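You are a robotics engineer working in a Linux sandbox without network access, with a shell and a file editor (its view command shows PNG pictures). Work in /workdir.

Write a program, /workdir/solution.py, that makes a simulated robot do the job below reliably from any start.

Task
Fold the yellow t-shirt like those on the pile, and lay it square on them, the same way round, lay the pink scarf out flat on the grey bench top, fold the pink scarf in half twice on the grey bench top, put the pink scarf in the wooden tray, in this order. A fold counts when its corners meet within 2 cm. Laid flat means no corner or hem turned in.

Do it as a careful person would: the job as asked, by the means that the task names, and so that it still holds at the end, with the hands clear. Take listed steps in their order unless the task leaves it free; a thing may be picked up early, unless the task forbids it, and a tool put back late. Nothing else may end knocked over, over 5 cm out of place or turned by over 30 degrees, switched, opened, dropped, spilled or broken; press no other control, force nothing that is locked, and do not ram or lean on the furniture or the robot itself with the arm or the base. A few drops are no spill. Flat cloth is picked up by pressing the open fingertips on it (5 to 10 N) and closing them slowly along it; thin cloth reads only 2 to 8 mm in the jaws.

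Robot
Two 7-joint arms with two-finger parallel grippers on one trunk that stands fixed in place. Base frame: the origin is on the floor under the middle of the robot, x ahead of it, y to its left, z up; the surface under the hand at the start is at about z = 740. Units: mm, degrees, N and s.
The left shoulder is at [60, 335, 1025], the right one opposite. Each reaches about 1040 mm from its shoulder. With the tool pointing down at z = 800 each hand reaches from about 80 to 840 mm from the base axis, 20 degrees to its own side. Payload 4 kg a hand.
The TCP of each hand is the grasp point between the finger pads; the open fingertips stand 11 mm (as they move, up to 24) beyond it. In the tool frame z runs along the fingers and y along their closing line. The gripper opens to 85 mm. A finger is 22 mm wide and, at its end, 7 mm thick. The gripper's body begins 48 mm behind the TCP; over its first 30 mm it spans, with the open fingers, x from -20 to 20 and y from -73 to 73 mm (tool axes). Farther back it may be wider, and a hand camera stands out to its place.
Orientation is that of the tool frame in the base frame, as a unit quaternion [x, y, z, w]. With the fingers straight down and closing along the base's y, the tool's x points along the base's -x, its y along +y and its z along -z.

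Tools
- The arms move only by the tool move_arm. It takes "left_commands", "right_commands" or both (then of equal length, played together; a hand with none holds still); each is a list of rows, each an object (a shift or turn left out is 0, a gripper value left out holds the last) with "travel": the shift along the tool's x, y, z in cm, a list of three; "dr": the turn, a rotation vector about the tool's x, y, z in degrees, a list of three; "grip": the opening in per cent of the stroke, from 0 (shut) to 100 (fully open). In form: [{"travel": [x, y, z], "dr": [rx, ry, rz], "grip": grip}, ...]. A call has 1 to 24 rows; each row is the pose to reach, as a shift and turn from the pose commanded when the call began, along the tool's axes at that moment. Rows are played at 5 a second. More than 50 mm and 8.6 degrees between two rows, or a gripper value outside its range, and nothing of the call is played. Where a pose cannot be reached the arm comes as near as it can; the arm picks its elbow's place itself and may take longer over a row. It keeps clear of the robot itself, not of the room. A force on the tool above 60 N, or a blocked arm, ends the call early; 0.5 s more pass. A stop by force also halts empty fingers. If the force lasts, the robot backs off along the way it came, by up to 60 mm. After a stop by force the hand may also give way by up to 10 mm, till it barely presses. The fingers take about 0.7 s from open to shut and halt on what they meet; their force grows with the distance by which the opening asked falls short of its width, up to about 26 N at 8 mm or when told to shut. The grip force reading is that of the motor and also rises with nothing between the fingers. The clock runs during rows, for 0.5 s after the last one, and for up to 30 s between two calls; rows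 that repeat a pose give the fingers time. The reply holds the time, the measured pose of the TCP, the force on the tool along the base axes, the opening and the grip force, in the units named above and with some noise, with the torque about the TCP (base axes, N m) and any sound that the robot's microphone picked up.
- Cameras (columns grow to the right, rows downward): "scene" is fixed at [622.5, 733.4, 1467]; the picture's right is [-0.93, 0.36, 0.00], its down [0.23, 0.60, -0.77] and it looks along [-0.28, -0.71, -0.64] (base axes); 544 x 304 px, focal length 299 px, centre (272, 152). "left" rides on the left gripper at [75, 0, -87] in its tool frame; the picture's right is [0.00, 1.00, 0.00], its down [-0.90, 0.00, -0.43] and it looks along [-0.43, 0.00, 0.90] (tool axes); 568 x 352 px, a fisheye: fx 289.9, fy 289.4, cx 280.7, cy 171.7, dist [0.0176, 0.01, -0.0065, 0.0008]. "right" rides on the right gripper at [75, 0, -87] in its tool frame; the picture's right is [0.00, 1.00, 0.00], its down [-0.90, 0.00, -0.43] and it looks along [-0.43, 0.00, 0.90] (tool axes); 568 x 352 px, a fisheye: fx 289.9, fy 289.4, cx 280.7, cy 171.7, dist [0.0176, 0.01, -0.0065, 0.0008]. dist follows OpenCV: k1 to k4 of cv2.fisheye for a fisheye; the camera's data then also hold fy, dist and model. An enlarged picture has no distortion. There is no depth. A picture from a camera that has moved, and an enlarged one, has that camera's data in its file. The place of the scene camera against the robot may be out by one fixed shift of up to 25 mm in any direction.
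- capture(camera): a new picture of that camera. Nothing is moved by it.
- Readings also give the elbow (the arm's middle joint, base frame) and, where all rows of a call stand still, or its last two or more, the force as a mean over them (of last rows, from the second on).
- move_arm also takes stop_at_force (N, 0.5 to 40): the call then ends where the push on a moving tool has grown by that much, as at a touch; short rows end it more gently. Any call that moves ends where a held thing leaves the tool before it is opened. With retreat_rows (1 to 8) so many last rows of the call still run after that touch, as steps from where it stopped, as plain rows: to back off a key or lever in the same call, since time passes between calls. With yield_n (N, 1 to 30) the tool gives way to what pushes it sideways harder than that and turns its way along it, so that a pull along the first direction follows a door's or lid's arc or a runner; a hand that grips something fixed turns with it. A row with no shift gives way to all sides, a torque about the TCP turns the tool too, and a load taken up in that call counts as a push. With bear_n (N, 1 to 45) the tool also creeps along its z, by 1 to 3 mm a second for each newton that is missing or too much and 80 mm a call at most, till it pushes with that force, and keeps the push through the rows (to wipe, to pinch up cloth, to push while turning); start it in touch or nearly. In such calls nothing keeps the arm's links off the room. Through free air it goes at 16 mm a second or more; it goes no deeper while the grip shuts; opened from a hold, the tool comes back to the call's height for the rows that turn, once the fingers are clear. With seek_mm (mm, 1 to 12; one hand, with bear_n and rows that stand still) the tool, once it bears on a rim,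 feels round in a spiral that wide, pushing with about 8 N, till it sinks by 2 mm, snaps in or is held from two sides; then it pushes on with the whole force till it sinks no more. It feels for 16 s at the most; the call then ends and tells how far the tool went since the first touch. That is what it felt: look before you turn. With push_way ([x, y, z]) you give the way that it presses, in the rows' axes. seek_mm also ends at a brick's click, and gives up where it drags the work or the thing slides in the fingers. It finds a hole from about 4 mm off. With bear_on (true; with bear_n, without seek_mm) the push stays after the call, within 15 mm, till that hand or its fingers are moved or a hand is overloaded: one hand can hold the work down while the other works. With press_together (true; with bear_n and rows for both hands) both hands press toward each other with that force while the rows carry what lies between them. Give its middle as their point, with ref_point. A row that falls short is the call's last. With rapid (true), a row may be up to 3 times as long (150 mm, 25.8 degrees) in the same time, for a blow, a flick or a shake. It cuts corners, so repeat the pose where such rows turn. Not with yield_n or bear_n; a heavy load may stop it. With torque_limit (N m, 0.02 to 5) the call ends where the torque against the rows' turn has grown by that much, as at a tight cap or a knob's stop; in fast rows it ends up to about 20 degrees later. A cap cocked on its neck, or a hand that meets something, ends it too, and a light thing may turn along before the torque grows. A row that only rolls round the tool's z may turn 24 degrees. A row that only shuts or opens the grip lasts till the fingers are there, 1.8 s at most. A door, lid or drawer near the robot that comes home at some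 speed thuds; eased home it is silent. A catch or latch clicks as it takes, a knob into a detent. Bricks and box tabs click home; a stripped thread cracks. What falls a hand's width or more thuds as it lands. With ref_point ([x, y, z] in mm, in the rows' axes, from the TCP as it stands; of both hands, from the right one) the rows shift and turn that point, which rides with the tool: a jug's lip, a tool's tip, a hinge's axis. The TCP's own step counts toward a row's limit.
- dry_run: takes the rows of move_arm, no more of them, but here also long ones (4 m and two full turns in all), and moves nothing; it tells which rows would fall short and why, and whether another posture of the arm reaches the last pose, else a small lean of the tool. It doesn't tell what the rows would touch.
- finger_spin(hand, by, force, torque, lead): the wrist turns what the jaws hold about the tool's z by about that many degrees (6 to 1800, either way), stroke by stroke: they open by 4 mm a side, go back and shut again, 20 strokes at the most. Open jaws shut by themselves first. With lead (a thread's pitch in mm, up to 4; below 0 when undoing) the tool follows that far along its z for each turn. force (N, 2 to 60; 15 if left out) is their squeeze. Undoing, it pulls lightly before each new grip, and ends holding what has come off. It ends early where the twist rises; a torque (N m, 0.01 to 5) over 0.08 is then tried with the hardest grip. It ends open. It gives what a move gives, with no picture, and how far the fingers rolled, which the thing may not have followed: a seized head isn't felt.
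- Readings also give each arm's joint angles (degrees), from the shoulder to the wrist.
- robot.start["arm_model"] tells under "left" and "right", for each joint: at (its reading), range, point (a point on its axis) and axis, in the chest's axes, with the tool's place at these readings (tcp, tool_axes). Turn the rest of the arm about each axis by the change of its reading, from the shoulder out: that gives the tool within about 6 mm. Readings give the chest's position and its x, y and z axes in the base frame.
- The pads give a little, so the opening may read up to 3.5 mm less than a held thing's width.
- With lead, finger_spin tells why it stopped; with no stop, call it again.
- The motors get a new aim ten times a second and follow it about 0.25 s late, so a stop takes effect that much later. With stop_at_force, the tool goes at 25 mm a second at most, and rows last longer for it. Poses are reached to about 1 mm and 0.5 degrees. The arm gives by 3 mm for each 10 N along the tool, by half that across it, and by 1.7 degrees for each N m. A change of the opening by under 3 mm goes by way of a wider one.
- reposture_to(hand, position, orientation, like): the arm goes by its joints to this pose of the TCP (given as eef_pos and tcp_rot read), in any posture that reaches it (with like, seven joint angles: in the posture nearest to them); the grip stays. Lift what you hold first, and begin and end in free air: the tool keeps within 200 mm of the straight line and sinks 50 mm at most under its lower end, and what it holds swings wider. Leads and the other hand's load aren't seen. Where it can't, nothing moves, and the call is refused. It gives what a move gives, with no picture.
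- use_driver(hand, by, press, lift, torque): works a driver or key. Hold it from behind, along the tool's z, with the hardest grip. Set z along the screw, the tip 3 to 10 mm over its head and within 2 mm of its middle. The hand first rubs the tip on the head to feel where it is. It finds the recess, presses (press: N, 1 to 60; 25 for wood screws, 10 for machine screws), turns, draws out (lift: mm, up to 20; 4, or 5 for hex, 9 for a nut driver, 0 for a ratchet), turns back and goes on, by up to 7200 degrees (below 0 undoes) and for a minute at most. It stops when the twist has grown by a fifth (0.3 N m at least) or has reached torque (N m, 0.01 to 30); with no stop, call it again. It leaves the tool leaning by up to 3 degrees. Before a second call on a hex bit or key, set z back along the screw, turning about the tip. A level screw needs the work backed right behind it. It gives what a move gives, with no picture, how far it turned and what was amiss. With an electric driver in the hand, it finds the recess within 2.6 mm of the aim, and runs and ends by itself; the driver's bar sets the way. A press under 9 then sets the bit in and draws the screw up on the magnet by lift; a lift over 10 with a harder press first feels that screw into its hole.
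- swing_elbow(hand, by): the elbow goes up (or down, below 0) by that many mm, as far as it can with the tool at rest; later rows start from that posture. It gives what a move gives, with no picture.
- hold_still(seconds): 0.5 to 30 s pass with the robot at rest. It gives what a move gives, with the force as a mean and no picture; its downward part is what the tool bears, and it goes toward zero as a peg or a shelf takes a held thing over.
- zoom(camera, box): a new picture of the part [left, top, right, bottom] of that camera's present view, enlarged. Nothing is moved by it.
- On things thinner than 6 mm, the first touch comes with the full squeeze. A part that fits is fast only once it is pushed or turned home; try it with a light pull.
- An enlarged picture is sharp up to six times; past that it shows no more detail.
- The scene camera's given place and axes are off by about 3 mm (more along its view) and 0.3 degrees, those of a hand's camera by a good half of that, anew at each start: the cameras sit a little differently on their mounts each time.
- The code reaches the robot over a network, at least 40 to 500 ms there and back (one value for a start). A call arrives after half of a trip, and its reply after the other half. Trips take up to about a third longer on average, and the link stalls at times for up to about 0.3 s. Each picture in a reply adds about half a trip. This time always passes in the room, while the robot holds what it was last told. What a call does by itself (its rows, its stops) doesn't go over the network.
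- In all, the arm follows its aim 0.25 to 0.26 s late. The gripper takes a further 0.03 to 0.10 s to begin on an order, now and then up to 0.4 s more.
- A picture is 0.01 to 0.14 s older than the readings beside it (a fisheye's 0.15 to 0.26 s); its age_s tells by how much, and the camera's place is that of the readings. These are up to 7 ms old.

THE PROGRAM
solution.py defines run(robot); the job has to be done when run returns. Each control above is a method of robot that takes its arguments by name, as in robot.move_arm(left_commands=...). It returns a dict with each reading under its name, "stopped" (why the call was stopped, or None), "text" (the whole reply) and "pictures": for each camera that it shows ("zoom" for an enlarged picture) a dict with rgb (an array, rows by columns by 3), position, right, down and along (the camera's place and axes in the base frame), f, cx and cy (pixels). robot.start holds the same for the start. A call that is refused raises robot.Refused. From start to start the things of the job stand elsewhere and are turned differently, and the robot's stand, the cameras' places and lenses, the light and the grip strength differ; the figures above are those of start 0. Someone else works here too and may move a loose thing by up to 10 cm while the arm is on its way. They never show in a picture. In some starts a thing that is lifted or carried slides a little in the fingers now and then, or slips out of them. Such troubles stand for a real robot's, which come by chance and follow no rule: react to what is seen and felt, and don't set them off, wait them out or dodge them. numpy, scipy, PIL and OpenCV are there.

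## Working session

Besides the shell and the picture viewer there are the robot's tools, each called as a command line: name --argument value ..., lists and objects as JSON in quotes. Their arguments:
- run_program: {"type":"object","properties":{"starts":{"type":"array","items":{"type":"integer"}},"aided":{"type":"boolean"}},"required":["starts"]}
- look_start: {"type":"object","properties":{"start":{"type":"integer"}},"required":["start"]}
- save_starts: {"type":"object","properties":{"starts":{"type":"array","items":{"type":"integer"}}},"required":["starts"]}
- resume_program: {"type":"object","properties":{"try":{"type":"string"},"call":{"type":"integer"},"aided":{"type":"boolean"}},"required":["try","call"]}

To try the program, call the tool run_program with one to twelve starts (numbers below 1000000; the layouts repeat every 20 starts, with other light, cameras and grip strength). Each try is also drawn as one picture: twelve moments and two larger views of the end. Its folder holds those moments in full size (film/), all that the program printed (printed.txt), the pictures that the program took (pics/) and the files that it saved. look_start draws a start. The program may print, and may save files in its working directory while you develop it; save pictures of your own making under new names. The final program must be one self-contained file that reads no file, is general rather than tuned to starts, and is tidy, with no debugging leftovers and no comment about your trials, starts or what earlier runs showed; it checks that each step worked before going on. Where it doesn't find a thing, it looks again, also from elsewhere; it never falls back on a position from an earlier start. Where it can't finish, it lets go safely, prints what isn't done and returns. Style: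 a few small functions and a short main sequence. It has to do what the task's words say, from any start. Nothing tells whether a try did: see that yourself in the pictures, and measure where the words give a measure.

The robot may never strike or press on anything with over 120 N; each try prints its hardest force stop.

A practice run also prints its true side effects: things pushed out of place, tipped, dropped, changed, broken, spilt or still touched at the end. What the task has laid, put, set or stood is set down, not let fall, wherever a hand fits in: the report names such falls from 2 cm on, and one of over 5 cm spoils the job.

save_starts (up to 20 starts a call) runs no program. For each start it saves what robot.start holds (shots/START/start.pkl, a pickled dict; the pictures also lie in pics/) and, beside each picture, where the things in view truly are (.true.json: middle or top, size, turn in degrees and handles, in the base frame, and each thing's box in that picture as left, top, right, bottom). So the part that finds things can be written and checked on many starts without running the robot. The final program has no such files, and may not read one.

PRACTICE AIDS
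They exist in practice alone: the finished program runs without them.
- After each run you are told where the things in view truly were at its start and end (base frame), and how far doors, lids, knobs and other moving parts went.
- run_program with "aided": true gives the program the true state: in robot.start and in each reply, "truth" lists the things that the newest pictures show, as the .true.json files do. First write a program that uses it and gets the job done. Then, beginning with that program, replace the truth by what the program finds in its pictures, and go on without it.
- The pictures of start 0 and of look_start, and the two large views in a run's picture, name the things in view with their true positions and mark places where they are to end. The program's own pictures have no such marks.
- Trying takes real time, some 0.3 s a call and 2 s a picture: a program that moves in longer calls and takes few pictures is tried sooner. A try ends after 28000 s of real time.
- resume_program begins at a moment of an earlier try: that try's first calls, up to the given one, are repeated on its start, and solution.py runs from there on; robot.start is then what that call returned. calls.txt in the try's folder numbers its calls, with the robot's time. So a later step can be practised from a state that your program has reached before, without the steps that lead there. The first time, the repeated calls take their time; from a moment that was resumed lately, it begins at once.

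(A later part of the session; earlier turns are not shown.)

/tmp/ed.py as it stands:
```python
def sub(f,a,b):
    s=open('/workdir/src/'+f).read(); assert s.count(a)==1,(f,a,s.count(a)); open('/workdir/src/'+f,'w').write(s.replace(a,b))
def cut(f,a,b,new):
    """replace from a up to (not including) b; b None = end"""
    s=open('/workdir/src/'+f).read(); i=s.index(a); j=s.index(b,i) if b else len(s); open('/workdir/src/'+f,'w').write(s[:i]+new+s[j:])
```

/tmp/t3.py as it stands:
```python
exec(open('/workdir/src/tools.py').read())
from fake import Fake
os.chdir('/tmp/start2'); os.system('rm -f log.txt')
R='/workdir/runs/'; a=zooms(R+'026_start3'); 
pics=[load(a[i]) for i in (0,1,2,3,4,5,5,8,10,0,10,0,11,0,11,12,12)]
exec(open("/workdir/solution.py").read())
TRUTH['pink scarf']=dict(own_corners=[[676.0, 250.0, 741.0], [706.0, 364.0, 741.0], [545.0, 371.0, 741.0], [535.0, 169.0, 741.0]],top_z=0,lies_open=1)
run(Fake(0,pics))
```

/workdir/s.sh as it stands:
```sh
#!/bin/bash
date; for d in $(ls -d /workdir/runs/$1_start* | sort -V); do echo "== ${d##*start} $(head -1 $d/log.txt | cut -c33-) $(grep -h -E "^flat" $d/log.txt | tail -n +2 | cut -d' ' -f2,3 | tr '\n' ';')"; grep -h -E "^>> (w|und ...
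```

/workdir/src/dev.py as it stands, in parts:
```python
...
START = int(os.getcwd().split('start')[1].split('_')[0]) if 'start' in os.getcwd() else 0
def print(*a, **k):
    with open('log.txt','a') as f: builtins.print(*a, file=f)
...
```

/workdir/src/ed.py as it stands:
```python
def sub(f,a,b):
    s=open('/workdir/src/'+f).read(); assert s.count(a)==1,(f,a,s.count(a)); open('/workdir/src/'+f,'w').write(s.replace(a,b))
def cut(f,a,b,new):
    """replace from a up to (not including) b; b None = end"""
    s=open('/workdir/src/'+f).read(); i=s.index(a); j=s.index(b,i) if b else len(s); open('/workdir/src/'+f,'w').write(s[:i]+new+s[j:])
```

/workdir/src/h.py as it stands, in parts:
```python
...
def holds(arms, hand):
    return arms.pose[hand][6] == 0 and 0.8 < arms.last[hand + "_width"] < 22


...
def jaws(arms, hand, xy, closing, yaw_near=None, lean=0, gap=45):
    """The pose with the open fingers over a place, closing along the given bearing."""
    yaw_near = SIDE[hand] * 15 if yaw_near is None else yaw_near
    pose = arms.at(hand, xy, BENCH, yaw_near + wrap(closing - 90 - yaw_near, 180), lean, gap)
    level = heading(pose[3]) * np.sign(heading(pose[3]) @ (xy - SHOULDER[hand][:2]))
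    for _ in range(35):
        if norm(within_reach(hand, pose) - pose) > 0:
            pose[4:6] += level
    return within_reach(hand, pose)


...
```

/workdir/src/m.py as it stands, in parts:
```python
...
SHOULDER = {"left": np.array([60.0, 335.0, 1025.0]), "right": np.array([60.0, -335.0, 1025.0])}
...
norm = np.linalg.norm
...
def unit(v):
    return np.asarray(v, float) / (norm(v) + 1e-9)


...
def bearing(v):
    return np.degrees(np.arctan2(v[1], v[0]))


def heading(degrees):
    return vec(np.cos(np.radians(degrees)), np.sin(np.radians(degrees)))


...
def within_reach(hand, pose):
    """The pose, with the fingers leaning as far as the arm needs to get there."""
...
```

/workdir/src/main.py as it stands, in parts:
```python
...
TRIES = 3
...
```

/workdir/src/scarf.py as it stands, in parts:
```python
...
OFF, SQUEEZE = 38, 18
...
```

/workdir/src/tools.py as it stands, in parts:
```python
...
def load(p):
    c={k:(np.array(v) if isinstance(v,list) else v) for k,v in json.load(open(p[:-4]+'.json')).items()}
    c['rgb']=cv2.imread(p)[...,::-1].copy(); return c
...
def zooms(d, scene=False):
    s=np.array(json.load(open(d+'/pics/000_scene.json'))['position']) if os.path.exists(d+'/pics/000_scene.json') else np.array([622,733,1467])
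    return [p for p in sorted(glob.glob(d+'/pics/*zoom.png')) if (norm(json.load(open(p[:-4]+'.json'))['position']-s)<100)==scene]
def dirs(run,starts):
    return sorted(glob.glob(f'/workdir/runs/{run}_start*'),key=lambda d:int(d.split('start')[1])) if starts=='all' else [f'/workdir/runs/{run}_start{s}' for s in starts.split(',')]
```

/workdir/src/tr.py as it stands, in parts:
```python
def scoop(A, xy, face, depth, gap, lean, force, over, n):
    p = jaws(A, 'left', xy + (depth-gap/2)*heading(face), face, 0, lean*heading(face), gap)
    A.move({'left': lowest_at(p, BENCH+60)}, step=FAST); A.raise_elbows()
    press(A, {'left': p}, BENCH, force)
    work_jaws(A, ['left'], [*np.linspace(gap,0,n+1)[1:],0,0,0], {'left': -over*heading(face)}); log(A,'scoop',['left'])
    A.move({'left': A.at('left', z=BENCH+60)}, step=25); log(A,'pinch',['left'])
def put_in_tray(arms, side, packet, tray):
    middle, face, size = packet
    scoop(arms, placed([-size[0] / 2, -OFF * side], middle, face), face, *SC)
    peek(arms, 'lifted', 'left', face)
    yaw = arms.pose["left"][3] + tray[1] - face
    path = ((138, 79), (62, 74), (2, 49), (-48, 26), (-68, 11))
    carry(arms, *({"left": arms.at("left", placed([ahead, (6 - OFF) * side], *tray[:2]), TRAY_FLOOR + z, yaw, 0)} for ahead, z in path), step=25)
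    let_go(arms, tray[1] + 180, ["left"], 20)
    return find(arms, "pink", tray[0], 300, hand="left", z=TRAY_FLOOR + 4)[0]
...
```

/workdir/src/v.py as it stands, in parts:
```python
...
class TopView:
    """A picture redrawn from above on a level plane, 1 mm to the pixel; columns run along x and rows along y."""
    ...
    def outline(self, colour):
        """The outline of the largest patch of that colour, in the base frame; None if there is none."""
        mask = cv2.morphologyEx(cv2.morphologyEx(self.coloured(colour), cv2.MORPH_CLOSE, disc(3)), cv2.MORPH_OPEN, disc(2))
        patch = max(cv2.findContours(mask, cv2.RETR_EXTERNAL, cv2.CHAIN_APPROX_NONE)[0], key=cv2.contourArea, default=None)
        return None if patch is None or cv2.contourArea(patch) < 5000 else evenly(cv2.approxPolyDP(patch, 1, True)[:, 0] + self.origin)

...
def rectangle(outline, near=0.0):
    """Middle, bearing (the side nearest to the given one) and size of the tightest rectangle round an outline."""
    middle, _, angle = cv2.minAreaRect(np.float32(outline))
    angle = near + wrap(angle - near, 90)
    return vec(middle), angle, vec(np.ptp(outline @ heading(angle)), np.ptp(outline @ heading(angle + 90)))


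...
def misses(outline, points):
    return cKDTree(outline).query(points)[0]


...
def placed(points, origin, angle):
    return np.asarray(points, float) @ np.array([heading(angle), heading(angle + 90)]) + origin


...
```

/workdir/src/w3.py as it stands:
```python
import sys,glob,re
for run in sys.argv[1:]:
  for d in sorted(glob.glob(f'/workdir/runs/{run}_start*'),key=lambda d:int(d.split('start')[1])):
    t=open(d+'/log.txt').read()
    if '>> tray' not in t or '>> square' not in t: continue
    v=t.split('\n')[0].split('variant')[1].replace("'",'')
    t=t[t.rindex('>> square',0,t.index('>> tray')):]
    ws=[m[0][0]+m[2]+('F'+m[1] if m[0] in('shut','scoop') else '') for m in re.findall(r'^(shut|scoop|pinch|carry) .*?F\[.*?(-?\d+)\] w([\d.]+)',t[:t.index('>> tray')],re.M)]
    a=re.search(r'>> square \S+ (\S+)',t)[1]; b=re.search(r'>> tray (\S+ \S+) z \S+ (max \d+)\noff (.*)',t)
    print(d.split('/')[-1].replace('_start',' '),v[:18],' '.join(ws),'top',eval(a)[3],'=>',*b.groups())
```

View /workdir/v/m.png

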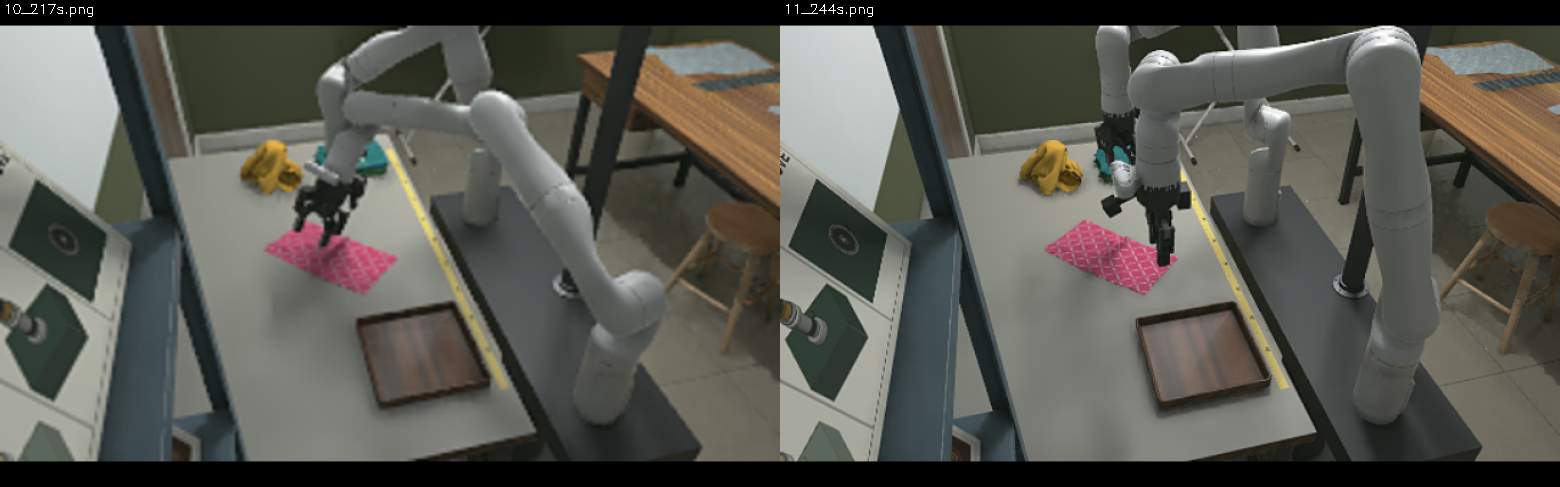

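```bash
cd /workdir; python3 - <<'E'
exec(open('src/ed.py').read())
sub('h.py','''    level = heading(pose[3]) * np.sign(heading(pose[3]) @ (xy - SHOULDER[hand][:2]))
    for _ in range(35):
        if norm(within_reach(hand, pose) - pose) > 0:
            pose[4:6] += level
''','''    gain = heading(pose[3]) @ unit(xy - SHOULDER[hand][:2])
    for _ in range(35):
        if abs(gain) > 0.3 and norm(within_reach(hand, pose) - pose) > 0:
            pose[4:6] += np.sign(gain) * heading(pose[3])
''')
sub('h.py','"""The pose with the open fingers over a place, closing along the given bearing."""','"""The pose with the open fingers over a place, closing along a bearing; to reach far they lean so that both stay level."""')
exec(open('/workdir/src/tools.py').read())
for d in dirs('035','132,133,135,136,137,138,139,141,143,164'):
    c=load(zooms(d)[-2]); o=TopView(c,c['position'][1]).outline('pink'); m,f,s=rectangle(o,-90); p=placed([-s[0]/2,-38],m,f)
    print(d[-3:], np.round(s), round(f), np.round(misses(o,[p]),1))
E
python3 - <<'E'
exec(open('/workdir/src/ed.py').read())
sub('tr.py','placed([ahead, (6 - OFF) * side]','placed([ahead + (24 if SC[0]>45 else 0), (6 - OFF) * side]')
sub('tr.py','''    scoop(arms, placed([-size[0] / 2, -OFF * side], middle, face), face, *SC)
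''','''    for i in range(3):
        scoop(arms, placed([-size[0] / 2, -OFF * side], middle, face), face, SC[0]+3*i, SC[1]+3*i, *SC[2:])
        if holds(arms, 'left'): break
''')
E
cat > src/e32.py <<'E'
K = START % 12
def shirt_to_pile(*a): pass
INSET = 12; TRIES = 1
SC = VARIANT = [(25,33,0.5,14,1.2,3),(25,33,2.5,10,1.0,3),(53,61,1,14,1.2,5),(21,30,1.5,14,1.2,3)][K%4]
E
./b.sh devs.py tr.py e32.py; timeout 300 python3 /tmp/t3.py; grep ">>\|MIS" /tmp/start2/log.txt | cut -c1-60 | tail -3
```

```text
132 [172. 173.] -91 [1.5]
133 [172. 172.] -89 [1.1]
135 [170. 172.] -90 [2.4]
136 [171. 172.] -87 [1.7]
137 [171. 172.] -90 [1.7]
138 [173. 173.] -89 [1.1]
139 [172. 172.] -92 [0.7]
141 [174. 172.] -88 [2.8]
143 [180. 173.] -90 [6.1]
164 [172. 172.] -89 [1.5]
>> lifted  [[120,-81],[120,-81],[120,-81],[120,-81]] z [1,1,
>> tray [176,167] [[120,-81],[120,-81],[120,-81],[120,-81]] 
MISHAP the scarf is not inside the tray
```

run_program --starts '[144,145,146,147,148,149,150,151,152,153,162,155]' --aided true

```text
start 144: the program ran to its end; ended at 308 s after 137 calls; force stops 0; side effects: none; picture: runs/041_start144/film.png
truly, at the start (base frame, mm): yellow t-shirt middle [621.0, -576.0, 774.0], its own corners (two of the hem, then the upper outer ends) [[559.0, -574.0, 742.0], [615.0, -575.0, 741.0], [656.0, -672.0, 741.0], [567.0, -494.0, 741.0]], the middle of its top edge [706.0, -592.0, 745.0], 20% lying open; pink scarf middle [643.0, 284.0, 757.0], its own corners [[676.0, 250.0, 741.0], [706.0, 363.0, 741.0], [545.0, 371.0, 741.0], [535.0, 169.0, 741.0]], 37% lying open; grey bench top top [598.0, -160.0, 740.0], turned 90.0 degrees; wooden tray top [363.0, 240.0, 746.0], turned -90.0 degrees; wooden tray middle [363.0,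 240.0, 754.0], turned -90.0 degrees
truly, at the end (base frame, mm): yellow t-shirt middle [621.0, -576.0, 774.0], its own corners (two of the hem, then the upper outer ends) [[559.0, -574.0, 742.0], [615.0, -575.0, 741.0], [656.0, -672.0, 741.0], [567.0, -494.0, 741.0]], the middle of its top edge [706.0, -592.0, 745.0], 20% lying open; pink scarf middle [360.0, 239.0, 749.0], its own corners [[422.0, 147.0, 750.0], [422.0, 145.0, 748.0], [419.0, 145.0, 747.0], [424.0, 150.0, 747.0]], 26% lying open; grey bench top top [598.0, -160.0, 740.0], turned 90.0 degrees; wooden tray top [363.0, 240.0, 746.0], turned -90.0 degrees; wooden tray middle [363.0, 240.0, 754.0], turned -90.0 degrees

start 145: the program ran to its end; ended at 226 s after 105 calls; force stops 0; side effects: none; picture: runs/041_start145/film.png
truly, at the start (base frame, mm): yellow t-shirt middle [622.0, -576.0, 774.0], its own corners (two of the hem, then the upper outer ends) [[559.0, -574.0, 742.0], [615.0, -574.0, 741.0], [656.0, -672.0, 741.0], [568.0, -494.0, 741.0]], the middle of its top edge [706.0, -592.0, 745.0], 20% lying open; pink scarf middle [643.0, 284.0, 757.0], its own corners [[676.0, 250.0, 741.0], [706.0, 364.0, 741.0], [545.0, 371.0, 741.0], [535.0, 169.0, 741.0]], 37% lying open; grey bench top top [598.0, -160.0, 740.0], turned 90.0 degrees; wooden tray top [363.0, 240.0, 746.0], turned -90.0 degrees; wooden tray middle [363.0, 240.0, 754.0], turned -90.0 degrees
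truly, at the end (base frame, mm): yellow t-shirt middle [622.0, -576.0, 774.0], its own corners (two of the hem, then the upper outer ends) [[559.0, -574.0, 742.0], [615.0, -574.0, 741.0], [656.0, -672.0, 741.0], [568.0, -494.0, 741.0]], the middle of its top edge [706.0, -592.0, 745.0], 20% lying open; pink scarf middle [364.0, 235.0, 749.0], its own corners [[435.0, 148.0, 747.0], [430.0, 146.0, 747.0], [436.0, 147.0, 751.0], [433.0, 146.0, 752.0]], 26% lying open; grey bench top top [598.0, -160.0, 740.0], turned 90.0 degrees; wooden tray top [363.0, 240.0, 746.0], turned -90.0 degrees; wooden tray middle [363.0, 240.0, 754.0], turned -90.0 degrees

start 146: the program ran to its end; ended at 202 s after 94 calls; force stops 0; side effects: none; picture: runs/041_start146/film.png
truly, at the start (base frame, mm): yellow t-shirt middle [622.0, -576.0, 774.0], its own corners (two of the hem, then the upper outer ends) [[559.0, -574.0, 742.0], [615.0, -574.0, 741.0], [656.0, -672.0, 741.0], [568.0, -494.0, 741.0]], the middle of its top edge [706.0, -592.0, 745.0], 20% lying open; pink scarf middle [643.0, 284.0, 757.0], its own corners [[676.0, 250.0, 741.0], [706.0, 364.0, 741.0], [545.0, 371.0, 741.0], [535.0, 169.0, 741.0]], 37% lying open; grey bench top top [598.0, -160.0, 740.0], turned 90.0 degrees; wooden tray top [363.0, 240.0, 746.0], turned -90.0 degrees; wooden tray middle [363.0, 240.0, 754.0], turned -90.0 degrees
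truly, at the end (base frame, mm): yellow t-shirt middle [622.0, -576.0, 774.0], its own corners (two of the hem, then the upper outer ends) [[559.0, -574.0, 742.0], [615.0, -574.0, 741.0], [656.0, -672.0, 741.0], [568.0, -494.0, 741.0]], the middle of its top edge [706.0, -592.0, 745.0], 20% lying open; pink scarf middle [367.0, 234.0, 749.0], its own corners [[431.0, 145.0, 748.0], [431.0, 146.0, 750.0], [439.0, 144.0, 747.0], [435.0, 141.0, 747.0]], 26% lying open; grey bench top top [598.0, -160.0, 740.0], turned 90.0 degrees; wooden tray top [363.0, 240.0, 746.0], turned -90.0 degrees; wooden tray middle [363.0, 240.0, 754.0], turned -90.0 degrees

start 147: the program ran to its end; ended at 140 s after 59 calls; force stops 0; side effects: none; picture: runs/041_start147/film.png
truly, at the start (base frame, mm): yellow t-shirt middle [622.0, -576.0, 774.0], its own corners (two of the hem, then the upper outer ends) [[559.0, -574.0, 742.0], [615.0, -574.0, 741.0], [656.0, -672.0, 741.0], [568.0, -494.0, 741.0]], the middle of its top edge [706.0, -592.0, 745.0], 20% lying open; pink scarf middle [643.0, 284.0, 757.0], its own corners [[676.0, 250.0, 741.0], [706.0, 364.0, 741.0], [545.0, 371.0, 741.0], [535.0, 169.0, 741.0]], 37% lying open; grey bench top top [598.0, -160.0, 740.0], turned 90.0 degrees; wooden tray top [363.0, 240.0, 746.0], turned -90.0 degrees; wooden tray middle [363.0, 240.0, 754.0], turned -90.0 degrees; folded teal t-shirt middle [374.0, -578.0, 771.0], turned -79.0 degrees; folded green t-shirt middle [385.0, -566.0, 750.0], turned -82.0 degrees
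truly, at the end (base frame, mm): yellow t-shirt middle [622.0, -576.0, 774.0], its own corners (two of the hem, then the upper outer ends) [[559.0, -574.0, 742.0], [615.0, -574.0, 741.0], [656.0, -672.0, 741.0], [568.0, -494.0, 741.0]], the middle of its top edge [706.0, -592.0, 745.0], 20% lying open; pink scarf middle [542.0, -105.0, 744.0], its own corners [[648.0, -48.0, 741.0], [612.0, -20.0, 741.0], [591.0, -14.0, 741.0], [604.0, -13.0, 741.0]], 29% lying open; grey bench top top [598.0, -160.0, 740.0], turned 90.0 degrees; wooden tray top [363.0, 240.0, 746.0], turned -90.0 degrees; folded teal t-shirt middle [374.0, -578.0, 771.0], turned -79.0 degrees; folded green t-shirt middle [385.0, -566.0, 750.0], turned -82.0 degrees; wooden tray middle [363.0, 240.0, 754.0], turned -90.0 degrees

start 148: the program ran to its end; ended at 177 s after 85 calls; force stops 0; side effects: none; picture: runs/041_start148/film.png
truly, at the start (base frame, mm): yellow t-shirt middle [615.0, -284.0, 774.0], its own corners (two of the hem, then the upper outer ends) [[677.0, -286.0, 742.0], [621.0, -285.0, 741.0], [580.0, -188.0, 741.0], [669.0, -366.0, 741.0]], the middle of its top edge [530.0, -268.0, 745.0], 20% lying open; pink scarf middle [643.0, 584.0, 757.0], its own corners [[676.0, 550.0, 741.0], [706.0, 663.0, 741.0], [545.0, 671.0, 741.0], [535.0, 469.0, 741.0]], 37% lying open; grey bench top top [598.0, 140.0, 740.0], turned 90.0 degrees; wooden tray top [361.0, 516.0, 746.0], turned -89.0 degrees; wooden tray middle [361.0, 516.0, 754.0], turned -89.0 degrees; folded teal t-shirt middle [367.0, -264.0, 771.0], turned -101.0 degrees; folded green t-shirt middle [377.0, -267.0, 750.0], turned -103.0 degrees
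truly, at the end (base frame, mm): yellow t-shirt middle [615.0, -284.0, 774.0], its own corners (two of the hem, then the upper outer ends) [[677.0, -286.0, 742.0], [621.0, -285.0, 741.0], [580.0, -188.0, 741.0], [669.0, -366.0, 741.0]], the middle of its top edge [530.0, -268.0, 745.0], 20% lying open; pink scarf middle [365.0, 513.0, 748.0], its own corners [[298.0, 422.0, 755.0], [299.0, 422.0, 749.0], [300.0, 424.0, 748.0], [299.0, 426.0, 747.0]], 26% lying open; grey bench top top [598.0, 140.0, 740.0], turned 90.0 degrees; wooden tray top [361.0, 516.0, 746.0], turned -89.0 degrees; wooden tray middle [361.0, 516.0, 754.0], turned -89.0 degrees; folded teal t-shirt middle [367.0, -264.0, 771.0], turned -101.0 degrees; folded green t-shirt middle [377.0, -267.0, 750.0], turned -103.0 degrees

start 149: the program ran to its end; ended at 224 s after 97 calls; force stops 0; side effects: none; picture: runs/041_start149/film.png
truly, at the start (base frame, mm): yellow t-shirt middle [621.0, -576.0, 774.0], its own corners (two of the hem, then the upper outer ends) [[559.0, -574.0, 742.0], [615.0, -575.0, 741.0], [656.0, -672.0, 741.0], [567.0, -494.0, 741.0]], the middle of its top edge [706.0, -592.0, 745.0], 20% lying open; pink scarf middle [643.0, 284.0, 757.0], its own corners [[676.0, 250.0, 741.0], [706.0, 363.0, 741.0], [545.0, 371.0, 741.0], [535.0, 169.0, 741.0]], 37% lying open; grey bench top top [598.0, -160.0, 740.0], turned 90.0 degrees; wooden tray top [363.0, 240.0, 746.0], turned -90.0 degrees; wooden tray middle [363.0, 240.0, 754.0], turned -90.0 degrees
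truly, at the end (base frame, mm): yellow t-shirt middle [621.0, -576.0, 774.0], its own corners (two of the hem, then the upper outer ends) [[559.0, -574.0, 742.0], [615.0, -575.0, 741.0], [656.0, -672.0, 741.0], [567.0, -494.0, 741.0]], the middle of its top edge [706.0, -592.0, 745.0], 20% lying open; pink scarf middle [358.0, 236.0, 749.0], its own corners [[420.0, 144.0, 748.0], [422.0, 143.0, 749.0], [422.0, 144.0, 753.0], [423.0, 146.0, 747.0]], 26% lying open; grey bench top top [598.0, -160.0, 740.0], turned 90.0 degrees; wooden tray top [363.0, 240.0, 746.0], turned -90.0 degrees; wooden tray middle [363.0, 240.0, 754.0], turned -90.0 degrees

start 150: the program ran to its end; ended at 240 s after 98 calls; force stops 0; side effects: none; picture: runs/041_start150/film.png
truly, at the start (base frame, mm): yellow t-shirt middle [622.0, -576.0, 774.0], its own corners (two of the hem, then the upper outer ends) [[559.0, -574.0, 742.0], [615.0, -574.0, 741.0], [656.0, -672.0, 741.0], [568.0, -494.0, 741.0]], the middle of its top edge [706.0, -592.0, 745.0], 20% lying open; pink scarf middle [643.0, 284.0, 757.0], its own corners [[676.0, 250.0, 741.0], [706.0, 364.0, 741.0], [545.0, 371.0, 741.0], [535.0, 169.0, 741.0]], 37% lying open; grey bench top top [598.0, -160.0, 740.0], turned 90.0 degrees; wooden tray top [363.0, 240.0, 746.0], turned -90.0 degrees; wooden tray middle [363.0, 240.0, 754.0], turned -90.0 degrees
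truly, at the end (base frame, mm): yellow t-shirt middle [622.0, -576.0, 774.0], its own corners (two of the hem, then the upper outer ends) [[559.0, -574.0, 742.0], [615.0, -574.0, 741.0], [656.0, -672.0, 741.0], [568.0, -494.0, 741.0]], the middle of its top edge [706.0, -592.0, 745.0], 20% lying open; pink scarf middle [364.0, 248.0, 750.0], its own corners [[442.0, 168.0, 750.0], [442.0, 169.0, 752.0], [444.0, 170.0, 752.0], [442.0, 169.0, 747.0]], 24% lying open; grey bench top top [598.0, -160.0, 740.0], turned 90.0 degrees; wooden tray top [363.0, 240.0, 746.0], turned -90.0 degrees; wooden tray middle [363.0, 240.0, 754.0], turned -90.0 degrees

start 151: the program ran to its end; ended at 211 s after 97 calls; force stops 0; side effects: none; picture: runs/041_start151/film.png
truly, at the start (base frame, mm): yellow t-shirt middle [622.0, -576.0, 774.0], its own corners (two of the hem, then the upper outer ends) [[559.0, -574.0, 742.0], [615.0, -574.0, 741.0], [656.0, -672.0, 741.0], [568.0, -494.0, 741.0]], the middle of its top edge [706.0, -592.0, 745.0], 20% lying open; pink scarf middle [643.0, 284.0, 757.0], its own corners [[676.0, 250.0, 741.0], [706.0, 364.0, 741.0], [545.0, 371.0, 741.0], [535.0, 169.0, 741.0]], 37% lying open; grey bench top top [598.0, -160.0, 740.0], turned 90.0 degrees; wooden tray top [363.0, 240.0, 746.0], turned -90.0 degrees; wooden tray middle [363.0, 240.0, 754.0], turned -90.0 degrees
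truly, at the end (base frame, mm): yellow t-shirt middle [622.0, -576.0, 774.0], its own corners (two of the hem, then the upper outer ends) [[559.0, -574.0, 742.0], [615.0, -574.0, 741.0], [656.0, -672.0, 741.0], [568.0, -494.0, 741.0]], the middle of its top edge [706.0, -592.0, 745.0], 20% lying open; pink scarf middle [361.0, 235.0, 749.0], its own corners [[421.0, 142.0, 750.0], [423.0, 141.0, 751.0], [423.0, 142.0, 752.0], [424.0, 144.0, 747.0]], 26% lying open; grey bench top top [598.0, -160.0, 740.0], turned 90.0 degrees; wooden tray top [363.0, 240.0, 746.0], turned -90.0 degrees; wooden tray middle [363.0, 240.0, 754.0], turned -90.0 degrees

start 152: the program ran to its end; ended at 222 s after 108 calls; force stops 0; side effects: none; picture: runs/041_start152/film.png
truly, at the start (base frame, mm): yellow t-shirt middle [622.0, -576.0, 774.0], its own corners (two of the hem, then the upper outer ends) [[559.0, -574.0, 742.0], [615.0, -574.0, 741.0], [656.0, -672.0, 741.0], [568.0, -494.0, 741.0]], the middle of its top edge [706.0, -592.0, 745.0], 20% lying open; pink scarf middle [643.0, 284.0, 757.0], its own corners [[676.0, 250.0, 741.0], [706.0, 364.0, 741.0], [545.0, 371.0, 741.0], [535.0, 169.0, 741.0]], 37% lying open; grey bench top top [598.0, -160.0, 740.0], turned 90.0 degrees; wooden tray top [363.0, 240.0, 746.0], turned -90.0 degrees; wooden tray middle [363.0, 240.0, 754.0], turned -90.0 degrees; folded teal t-shirt middle [373.0, -515.0, 771.0], turned -80.0 degrees; folded green t-shirt middle [384.0, -503.0, 750.0], turned -82.0 degrees
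truly, at the end (base frame, mm): yellow t-shirt middle [622.0, -576.0, 774.0], its own corners (two of the hem, then the upper outer ends) [[559.0, -574.0, 742.0], [615.0, -574.0, 741.0], [656.0, -672.0, 741.0], [568.0, -494.0, 741.0]], the middle of its top edge [706.0, -592.0, 745.0], 20% lying open; pink scarf middle [367.0, 238.0, 748.0], its own corners [[442.0, 156.0, 747.0], [440.0, 152.0, 747.0], [443.0, 154.0, 750.0], [440.0, 154.0, 751.0]], 26% lying open; grey bench top top [598.0, -160.0, 740.0], turned 90.0 degrees; wooden tray top [363.0, 240.0, 746.0], turned -90.0 degrees; wooden tray middle [363.0, 240.0, 754.0], turned -90.0 degrees

start 153: the program ran to its end; ended at 212 s after 98 calls; force stops 0; side effects: none; picture: runs/041_start153/film.png
truly, at the start (base frame, mm): yellow t-shirt middle [622.0, -576.0, 774.0], its own corners (two of the hem, then the upper outer ends) [[559.0, -574.0, 742.0], [615.0, -574.0, 741.0], [656.0, -672.0, 741.0], [568.0, -494.0, 741.0]], the middle of its top edge [706.0, -592.0, 745.0], 20% lying open; pink scarf middle [643.0, 284.0, 757.0], its own corners [[676.0, 250.0, 741.0], [706.0, 364.0, 741.0], [545.0, 371.0, 741.0], [535.0, 169.0, 741.0]], 37% lying open; grey bench top top [598.0, -160.0, 740.0], turned 90.0 degrees; wooden tray top [363.0, 240.0, 746.0], turned -90.0 degrees; wooden tray middle [363.0, 240.0, 754.0], turned -90.0 degrees
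truly, at the end (base frame, mm): yellow t-shirt middle [622.0, -576.0, 774.0], its own corners (two of the hem, then the upper outer ends) [[559.0, -574.0, 742.0], [615.0, -574.0, 741.0], [656.0, -672.0, 741.0], [568.0, -494.0, 741.0]], the middle of its top edge [706.0, -592.0, 745.0], 20% lying open; pink scarf middle [358.0, 237.0, 749.0], its own corners [[421.0, 146.0, 749.0], [421.0, 144.0, 750.0], [419.0, 147.0, 754.0], [423.0, 149.0, 747.0]], 26% lying open; grey bench top top [598.0, -160.0, 740.0], turned 90.0 degrees; wooden tray top [363.0, 240.0, 746.0], turned -90.0 degrees; wooden tray middle [363.0, 240.0, 754.0], turned -90.0 degrees

start 162: the program ran to its end; ended at 242 s after 110 calls; force stops 0; side effects: none; picture: runs/041_start162/film.png
truly, at the start (base frame, mm): yellow t-shirt middle [615.0, -684.0, 774.0], its own corners (two of the hem, then the upper outer ends) [[677.0, -686.0, 742.0], [621.0, -685.0, 741.0], [580.0, -588.0, 741.0], [669.0, -766.0, 741.0]], the middle of its top edge [530.0, -668.0, 745.0], 20% lying open; pink scarf middle [643.0, 184.0, 757.0], its own corners [[676.0, 150.0, 741.0], [706.0, 263.0, 741.0], [545.0, 271.0, 741.0], [535.0, 69.0, 741.0]], 37% lying open; grey bench top top [598.0, -260.0, 740.0], turned 90.0 degrees; wooden tray top [364.0, 122.0, 746.0], turned -90.0 degrees; wooden tray middle [364.0, 122.0, 754.0], turned -90.0 degrees
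truly, at the end (base frame, mm): yellow t-shirt middle [615.0, -684.0, 774.0], its own corners (two of the hem, then the upper outer ends) [[677.0, -686.0, 742.0], [621.0, -685.0, 741.0], [580.0, -588.0, 741.0], [669.0, -766.0, 741.0]], the middle of its top edge [530.0, -668.0, 745.0], 20% lying open; pink scarf middle [364.0, 124.0, 749.0], its own corners [[435.0, 39.0, 747.0], [430.0, 32.0, 747.0], [436.0, 40.0, 752.0], [436.0, 40.0, 753.0]], 25% lying open; grey bench top top [598.0, -260.0, 740.0], turned 90.0 degrees; wooden tray top [364.0, 122.0, 746.0], turned -90.0 degrees; wooden tray middle [364.0, 122.0, 754.0], turned -90.0 degrees

start 155: the program ran to its end; ended at 192 s after 94 calls; force stops 0; side effects: none; picture: runs/041_start155/film.png
truly, at the start (base frame, mm): yellow t-shirt middle [622.0, -576.0, 774.0], its own corners (two of the hem, then the upper outer ends) [[559.0, -574.0, 742.0], [615.0, -574.0, 741.0], [656.0, -672.0, 741.0], [568.0, -494.0, 741.0]], the middle of its top edge [706.0, -592.0, 745.0], 20% lying open; pink scarf middle [643.0, 284.0, 757.0], its own corners [[676.0, 250.0, 741.0], [706.0, 364.0, 741.0], [545.0, 371.0, 741.0], [535.0, 169.0, 741.0]], 37% lying open; grey bench top top [598.0, -160.0, 740.0], turned 90.0 degrees; wooden tray top [363.0, 240.0, 746.0], turned -90.0 degrees; wooden tray middle [363.0, 240.0, 754.0], turned -90.0 degrees
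truly, at the end (base frame, mm): yellow t-shirt middle [622.0, -576.0, 774.0], its own corners (two of the hem, then the upper outer ends) [[559.0, -574.0, 742.0], [615.0, -574.0, 741.0], [656.0, -672.0, 741.0], [568.0, -494.0, 741.0]], the middle of its top edge [706.0, -592.0, 745.0], 20% lying open; pink scarf middle [361.0, 238.0, 749.0], its own corners [[423.0, 144.0, 749.0], [422.0, 143.0, 751.0], [420.0, 144.0, 757.0], [427.0, 150.0, 747.0]], 26% lying open; grey bench top top [598.0, -160.0, 740.0], turned 90.0 degrees; wooden tray top [363.0, 240.0, 746.0], turned -90.0 degrees; wooden tray middle [363.0, 240.0, 754.0], turned -90.0 degrees
```

```bash
cd /workdir && ./s.sh 041 "fold1|arch|lifted" 2>&1 | head -120; python3 src/w3.py 041
```

```text
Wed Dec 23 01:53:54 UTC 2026
== 144  (25, 33, 0.5, 14, 1.2, 3) 0.74 [8,6,50,3];0.66 [38,2,2,32];0.82 [3,26,7,7];0.65 [46,49,6,2];0.91 [9,6,5,11];
r4.0 l3.6 r4.0 
>> fold2 [173,169] [[-12,0],[4,-2],[3,3],[4,-2]] z [1,1,1,2] max 16
>> square [172,170] [[-9,-2],[3,-2],[3,2],[2,2]] z [1,1,1,3] max 12
>> tray [174,172] [[-3,2],[2,-3],[2,0],[0,0]] z [7,7,8,10] max 7
off [-2,-6] -10
== 145  (25, 33, 2.5, 10, 1.0, 3) 0.70 [7,8,53,8];0.83 [33,4,2,6];0.92 [1,11,7,6];
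r2.4 l3.2 r2.4 
>> fold2 [175,171] [[-6,2],[1,-4],[2,2],[3,0]] z [1,1,1,5] max 9
>> square [174,172] [[-3,-1],[2,-5],[1,3],[0,2]] z [1,1,2,3] max 8
>> tray [173,172] [[-1,2],[1,-4],[0,2],[1,-1]] z [7,7,11,12] max 6
off [3,-1] -6
== 146  (53, 61, 1, 14, 1.2, 5) 0.90 [6,4,14,5];0.96 [6,2,3,5];
r4.0 l3.2 r4.0 
>> fold2 [174,173] [[-10,2],[2,-2],[4,0],[4,-1]] z [1,1,1,3] max 14
>> square [172,173] [[-6,0],[0,0],[4,-1],[2,0]] z [1,1,1,2] max 10
>> tray [172,177] [[0,5],[3,1],[-1,-3],[-2,-3]] z [7,7,8,10] max 8
off [4,0] -7
== 147  (21, 30, 1.5, 14, 1.2, 3) 0.95 [9,6,2,2];
r3.3 l4.2 r3.3 
>> fold2 [199,181] [[-24,9],[-10,10],[34,-24],[-1,4]] z [1,1,1,3] max 66
>> square [197,181] [[-23,10],[-10,11],[34,-24],[-2,4]] z [1,1,1,1] max 66
MISHAP the corners do not meet after the second fold
== 148  (25, 33, 0.5, 14, 1.2, 3) 0.96 [5,6,3,3];
l4.8 l4.8 r3.8 
>> fold2 [176,172] [[-9,0],[0,2],[5,0],[5,-2]] z [1,2,3,4] max 14
>> square [174,173] [[-7,1],[1,1],[3,-1],[4,-2]] z [1,1,2,8] max 11
>> tray [176,173] [[-2,0],[0,1],[2,0],[2,-1]] z [7,8,9,15] max 4
off [1,6] 8
   ! 79 left : row 2 (row 2: joint 1 at its end (1 is at the shoulder); short by 7.0 mm and 0.0 degrees)
   ! 80 left : row 1
== 149  (25, 33, 2.5, 10, 1.0, 3) 0.78 [8,5,51,6];0.96 [4,2,3,4];
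r3.0 l3.5 r3.0 
>> fold2 [172,172] [[-10,2],[2,-2],[4,0],[4,-1]] z [1,2,3,4] max 14
>> square [170,172] [[-5,-1],[0,-1],[2,1],[2,1]] z [1,2,3,7] max 7
>> tray [175,171] [[-2,1],[0,-2],[1,0],[0,0]] z [7,8,9,13] max 3
off [2,-8] -9
== 150  (53, 61, 1, 14, 1.2, 5) 0.76 [8,6,52,4];0.96 [6,1,5,1];
r3.9 l3.0 r3.9 
>> fold2 [173,170] [[-11,2],[3,0],[4,-2],[5,0]] z [1,2,5,9] max 16
>> square [171,169] [[-9,0],[2,0],[3,0],[3,1]] z [1,3,4,5] max 12
>> tray [167,170] [[0,0],[1,-1],[0,0],[-1,2]] z [7,10,12,12] max 2
off [-9,-4] 0
== 151  (21, 30, 1.5, 14, 1.2, 3) 0.69 [6,13,51,7];0.96 [7,4,3,5];
r3.6 l4.2 r2.7 
>> fold2 [174,172] [[-11,2],[2,0],[4,0],[4,0]] z [1,4,5,6] max 15
>> square [172,171] [[-6,0],[2,-1],[2,1],[4,0]] z [1,3,4,5] max 10
>> tray [175,172] [[-2,1],[0,-2],[1,0],[0,0]] z [7,10,11,12] max 3
off [4,-6] -10
== 152  (25, 33, 0.5, 14, 1.2, 3) 0.82 [9,5,44,6];0.91 [15,5,4,6];0.94 [6,3,9,3];
r3.9 l3.6 r3.9 
>> fold2 [174,171] [[-8,0],[4,-4],[3,4],[2,0]] z [1,1,1,2] max 12
>> square [173,172] [[-4,-4],[2,-2],[1,4],[2,2]] z [1,1,2,3] max 8
>> tray [173,173] [[-2,1],[2,-1],[0,2],[0,-1]] z [7,7,10,11] max 4
off [0,0] -3
== 153  (25, 33, 2.5, 10, 1.0, 3) 0.79 [8,5,52,8];0.95 [6,4,2,8];
r3.6 l3.7 r3.6 
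>> fold2 [176,173] [[-10,2],[2,-1],[4,1],[4,-2]] z [1,3,4,5] max 14
>> square [174,173] [[-6,-1],[1,-1],[3,1],[3,0]] z [1,2,3,7] max 9
>> tray [176,174] [[-2,2],[0,0],[2,0],[-1,-2]] z [7,9,10,14] max 5
off [-1,-9] -9
== 155  (21, 30, 1.5, 14, 1.2, 3) 0.80 [8,6,55,6];0.95 [6,4,3,7];
r3.1 l3.6 r3.1 
>> fold2 [174,172] [[-12,2],[2,0],[4,-1],[6,-1]] z [1,2,5,7] max 17
>> square [171,171] [[-8,0],[2,0],[4,2],[2,-2]] z [1,2,3,13] max 11
>> tray [174,173] [[-5,4],[1,0],[2,-1],[1,-3]] z [7,9,11,17] max 9
off [0,-7] -11
== 162  (53, 61, 1, 14, 1.2, 5) 0.69 [8,8,54,7];0.90 [6,5,5,14];0.95 [6,4,10,4];
r4.0 l3.7 r4.0 
>> fold2 [175,174] [[-7,2],[2,-4],[0,0],[5,2]] z [1,1,4,6] max 12
>> square [174,174] [[-10,3],[3,-3],[2,1],[6,0]] z [1,1,5,6] max 16
>> tray [173,173] [[-1,1],[6,-4],[-2,2],[-2,2]] z [7,7,12,13] max 10
off [-2,-3] -7
   ! 68 left : row 1 (row 1: the arm would meet the other arm; short by 21.0 mm and 0.0 degrees)
041 144  (25, 33, 0.5, 14, s4.5F12 p3.4 c3.4 top [2, 2] => [174,172] [[-3,2],[2,-3],[2,0],[0,0]] max 7 [-2,-6] -10
041 145  (25, 33, 2.5, 10, s3.3F14 p2.5 c2.5 top [0, 2] => [173,172] [[-1,2],[1,-4],[0,2],[1,-1]] max 6 [3,-1] -6
041 146  (53, 61, 1, 14, 1 s7.6F20 p6.6 c6.6 top [2, 0] => [172,177] [[0,5],[3,1],[-1,-3],[-2,-3]] max 8 [4,0] -7
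041 148  (25, 33, 0.5, 14, s4.3F19 p3.3 c3.3 top [4, -2] => [176,173] [[-2,0],[0,1],[2,0],[2,-1]] max 4 [1,6] 8
041 149  (25, 33, 2.5, 10, s2.9F13 p2.9 c2.9 top [2, 1] => [175,171] [[-2,1],[0,-2],[1,0],[0,0]] max 3 [2,-8] -9
041 150  (53, 61, 1, 14, 1 s5.9F18 p5.7 c5.7 top [3, 1] => [167,170] [[0,0],[1,-1],[0,0],[-1,2]] max 2 [-9,-4] 0
041 151  (21, 30, 1.5, 14, s4.1F18 p2.9 c2.9 top [4, 0] => [175,172] [[-2,1],[0,-2],[1,0],[0,0]] max 3 [4,-6] -10
041 152  (25, 33, 0.5, 14, s6.0F16 p3.1 c3.1 top [2, 2] => [173,173] [[-2,1],[2,-1],[0,2],[0,-1]] max 4 [0,0] -3
041 153  (25, 33, 2.5, 10, s3.5F11 p2.9 c2.9 top [3, 0] => [176,174] [[-2,2],[0,0],[2,0],[-1,-2]] max 5 [-1,-9] -9
041 155  (21, 30, 1.5, 14, s2.9F12 p2.2 c2.2 top [2, -2] => [174,173] [[-5,4],[1,0],[2,-1],[1,-3]] max 9 [0,-7] -11
041 162  (53, 61, 1, 14, 1 s6.7F18 p5.5 c5.5 top [6, 0] => [173,173] [[-1,1],[6,-4],[-2,2],[-2,2]] max 10 [-2,-3] -7
```

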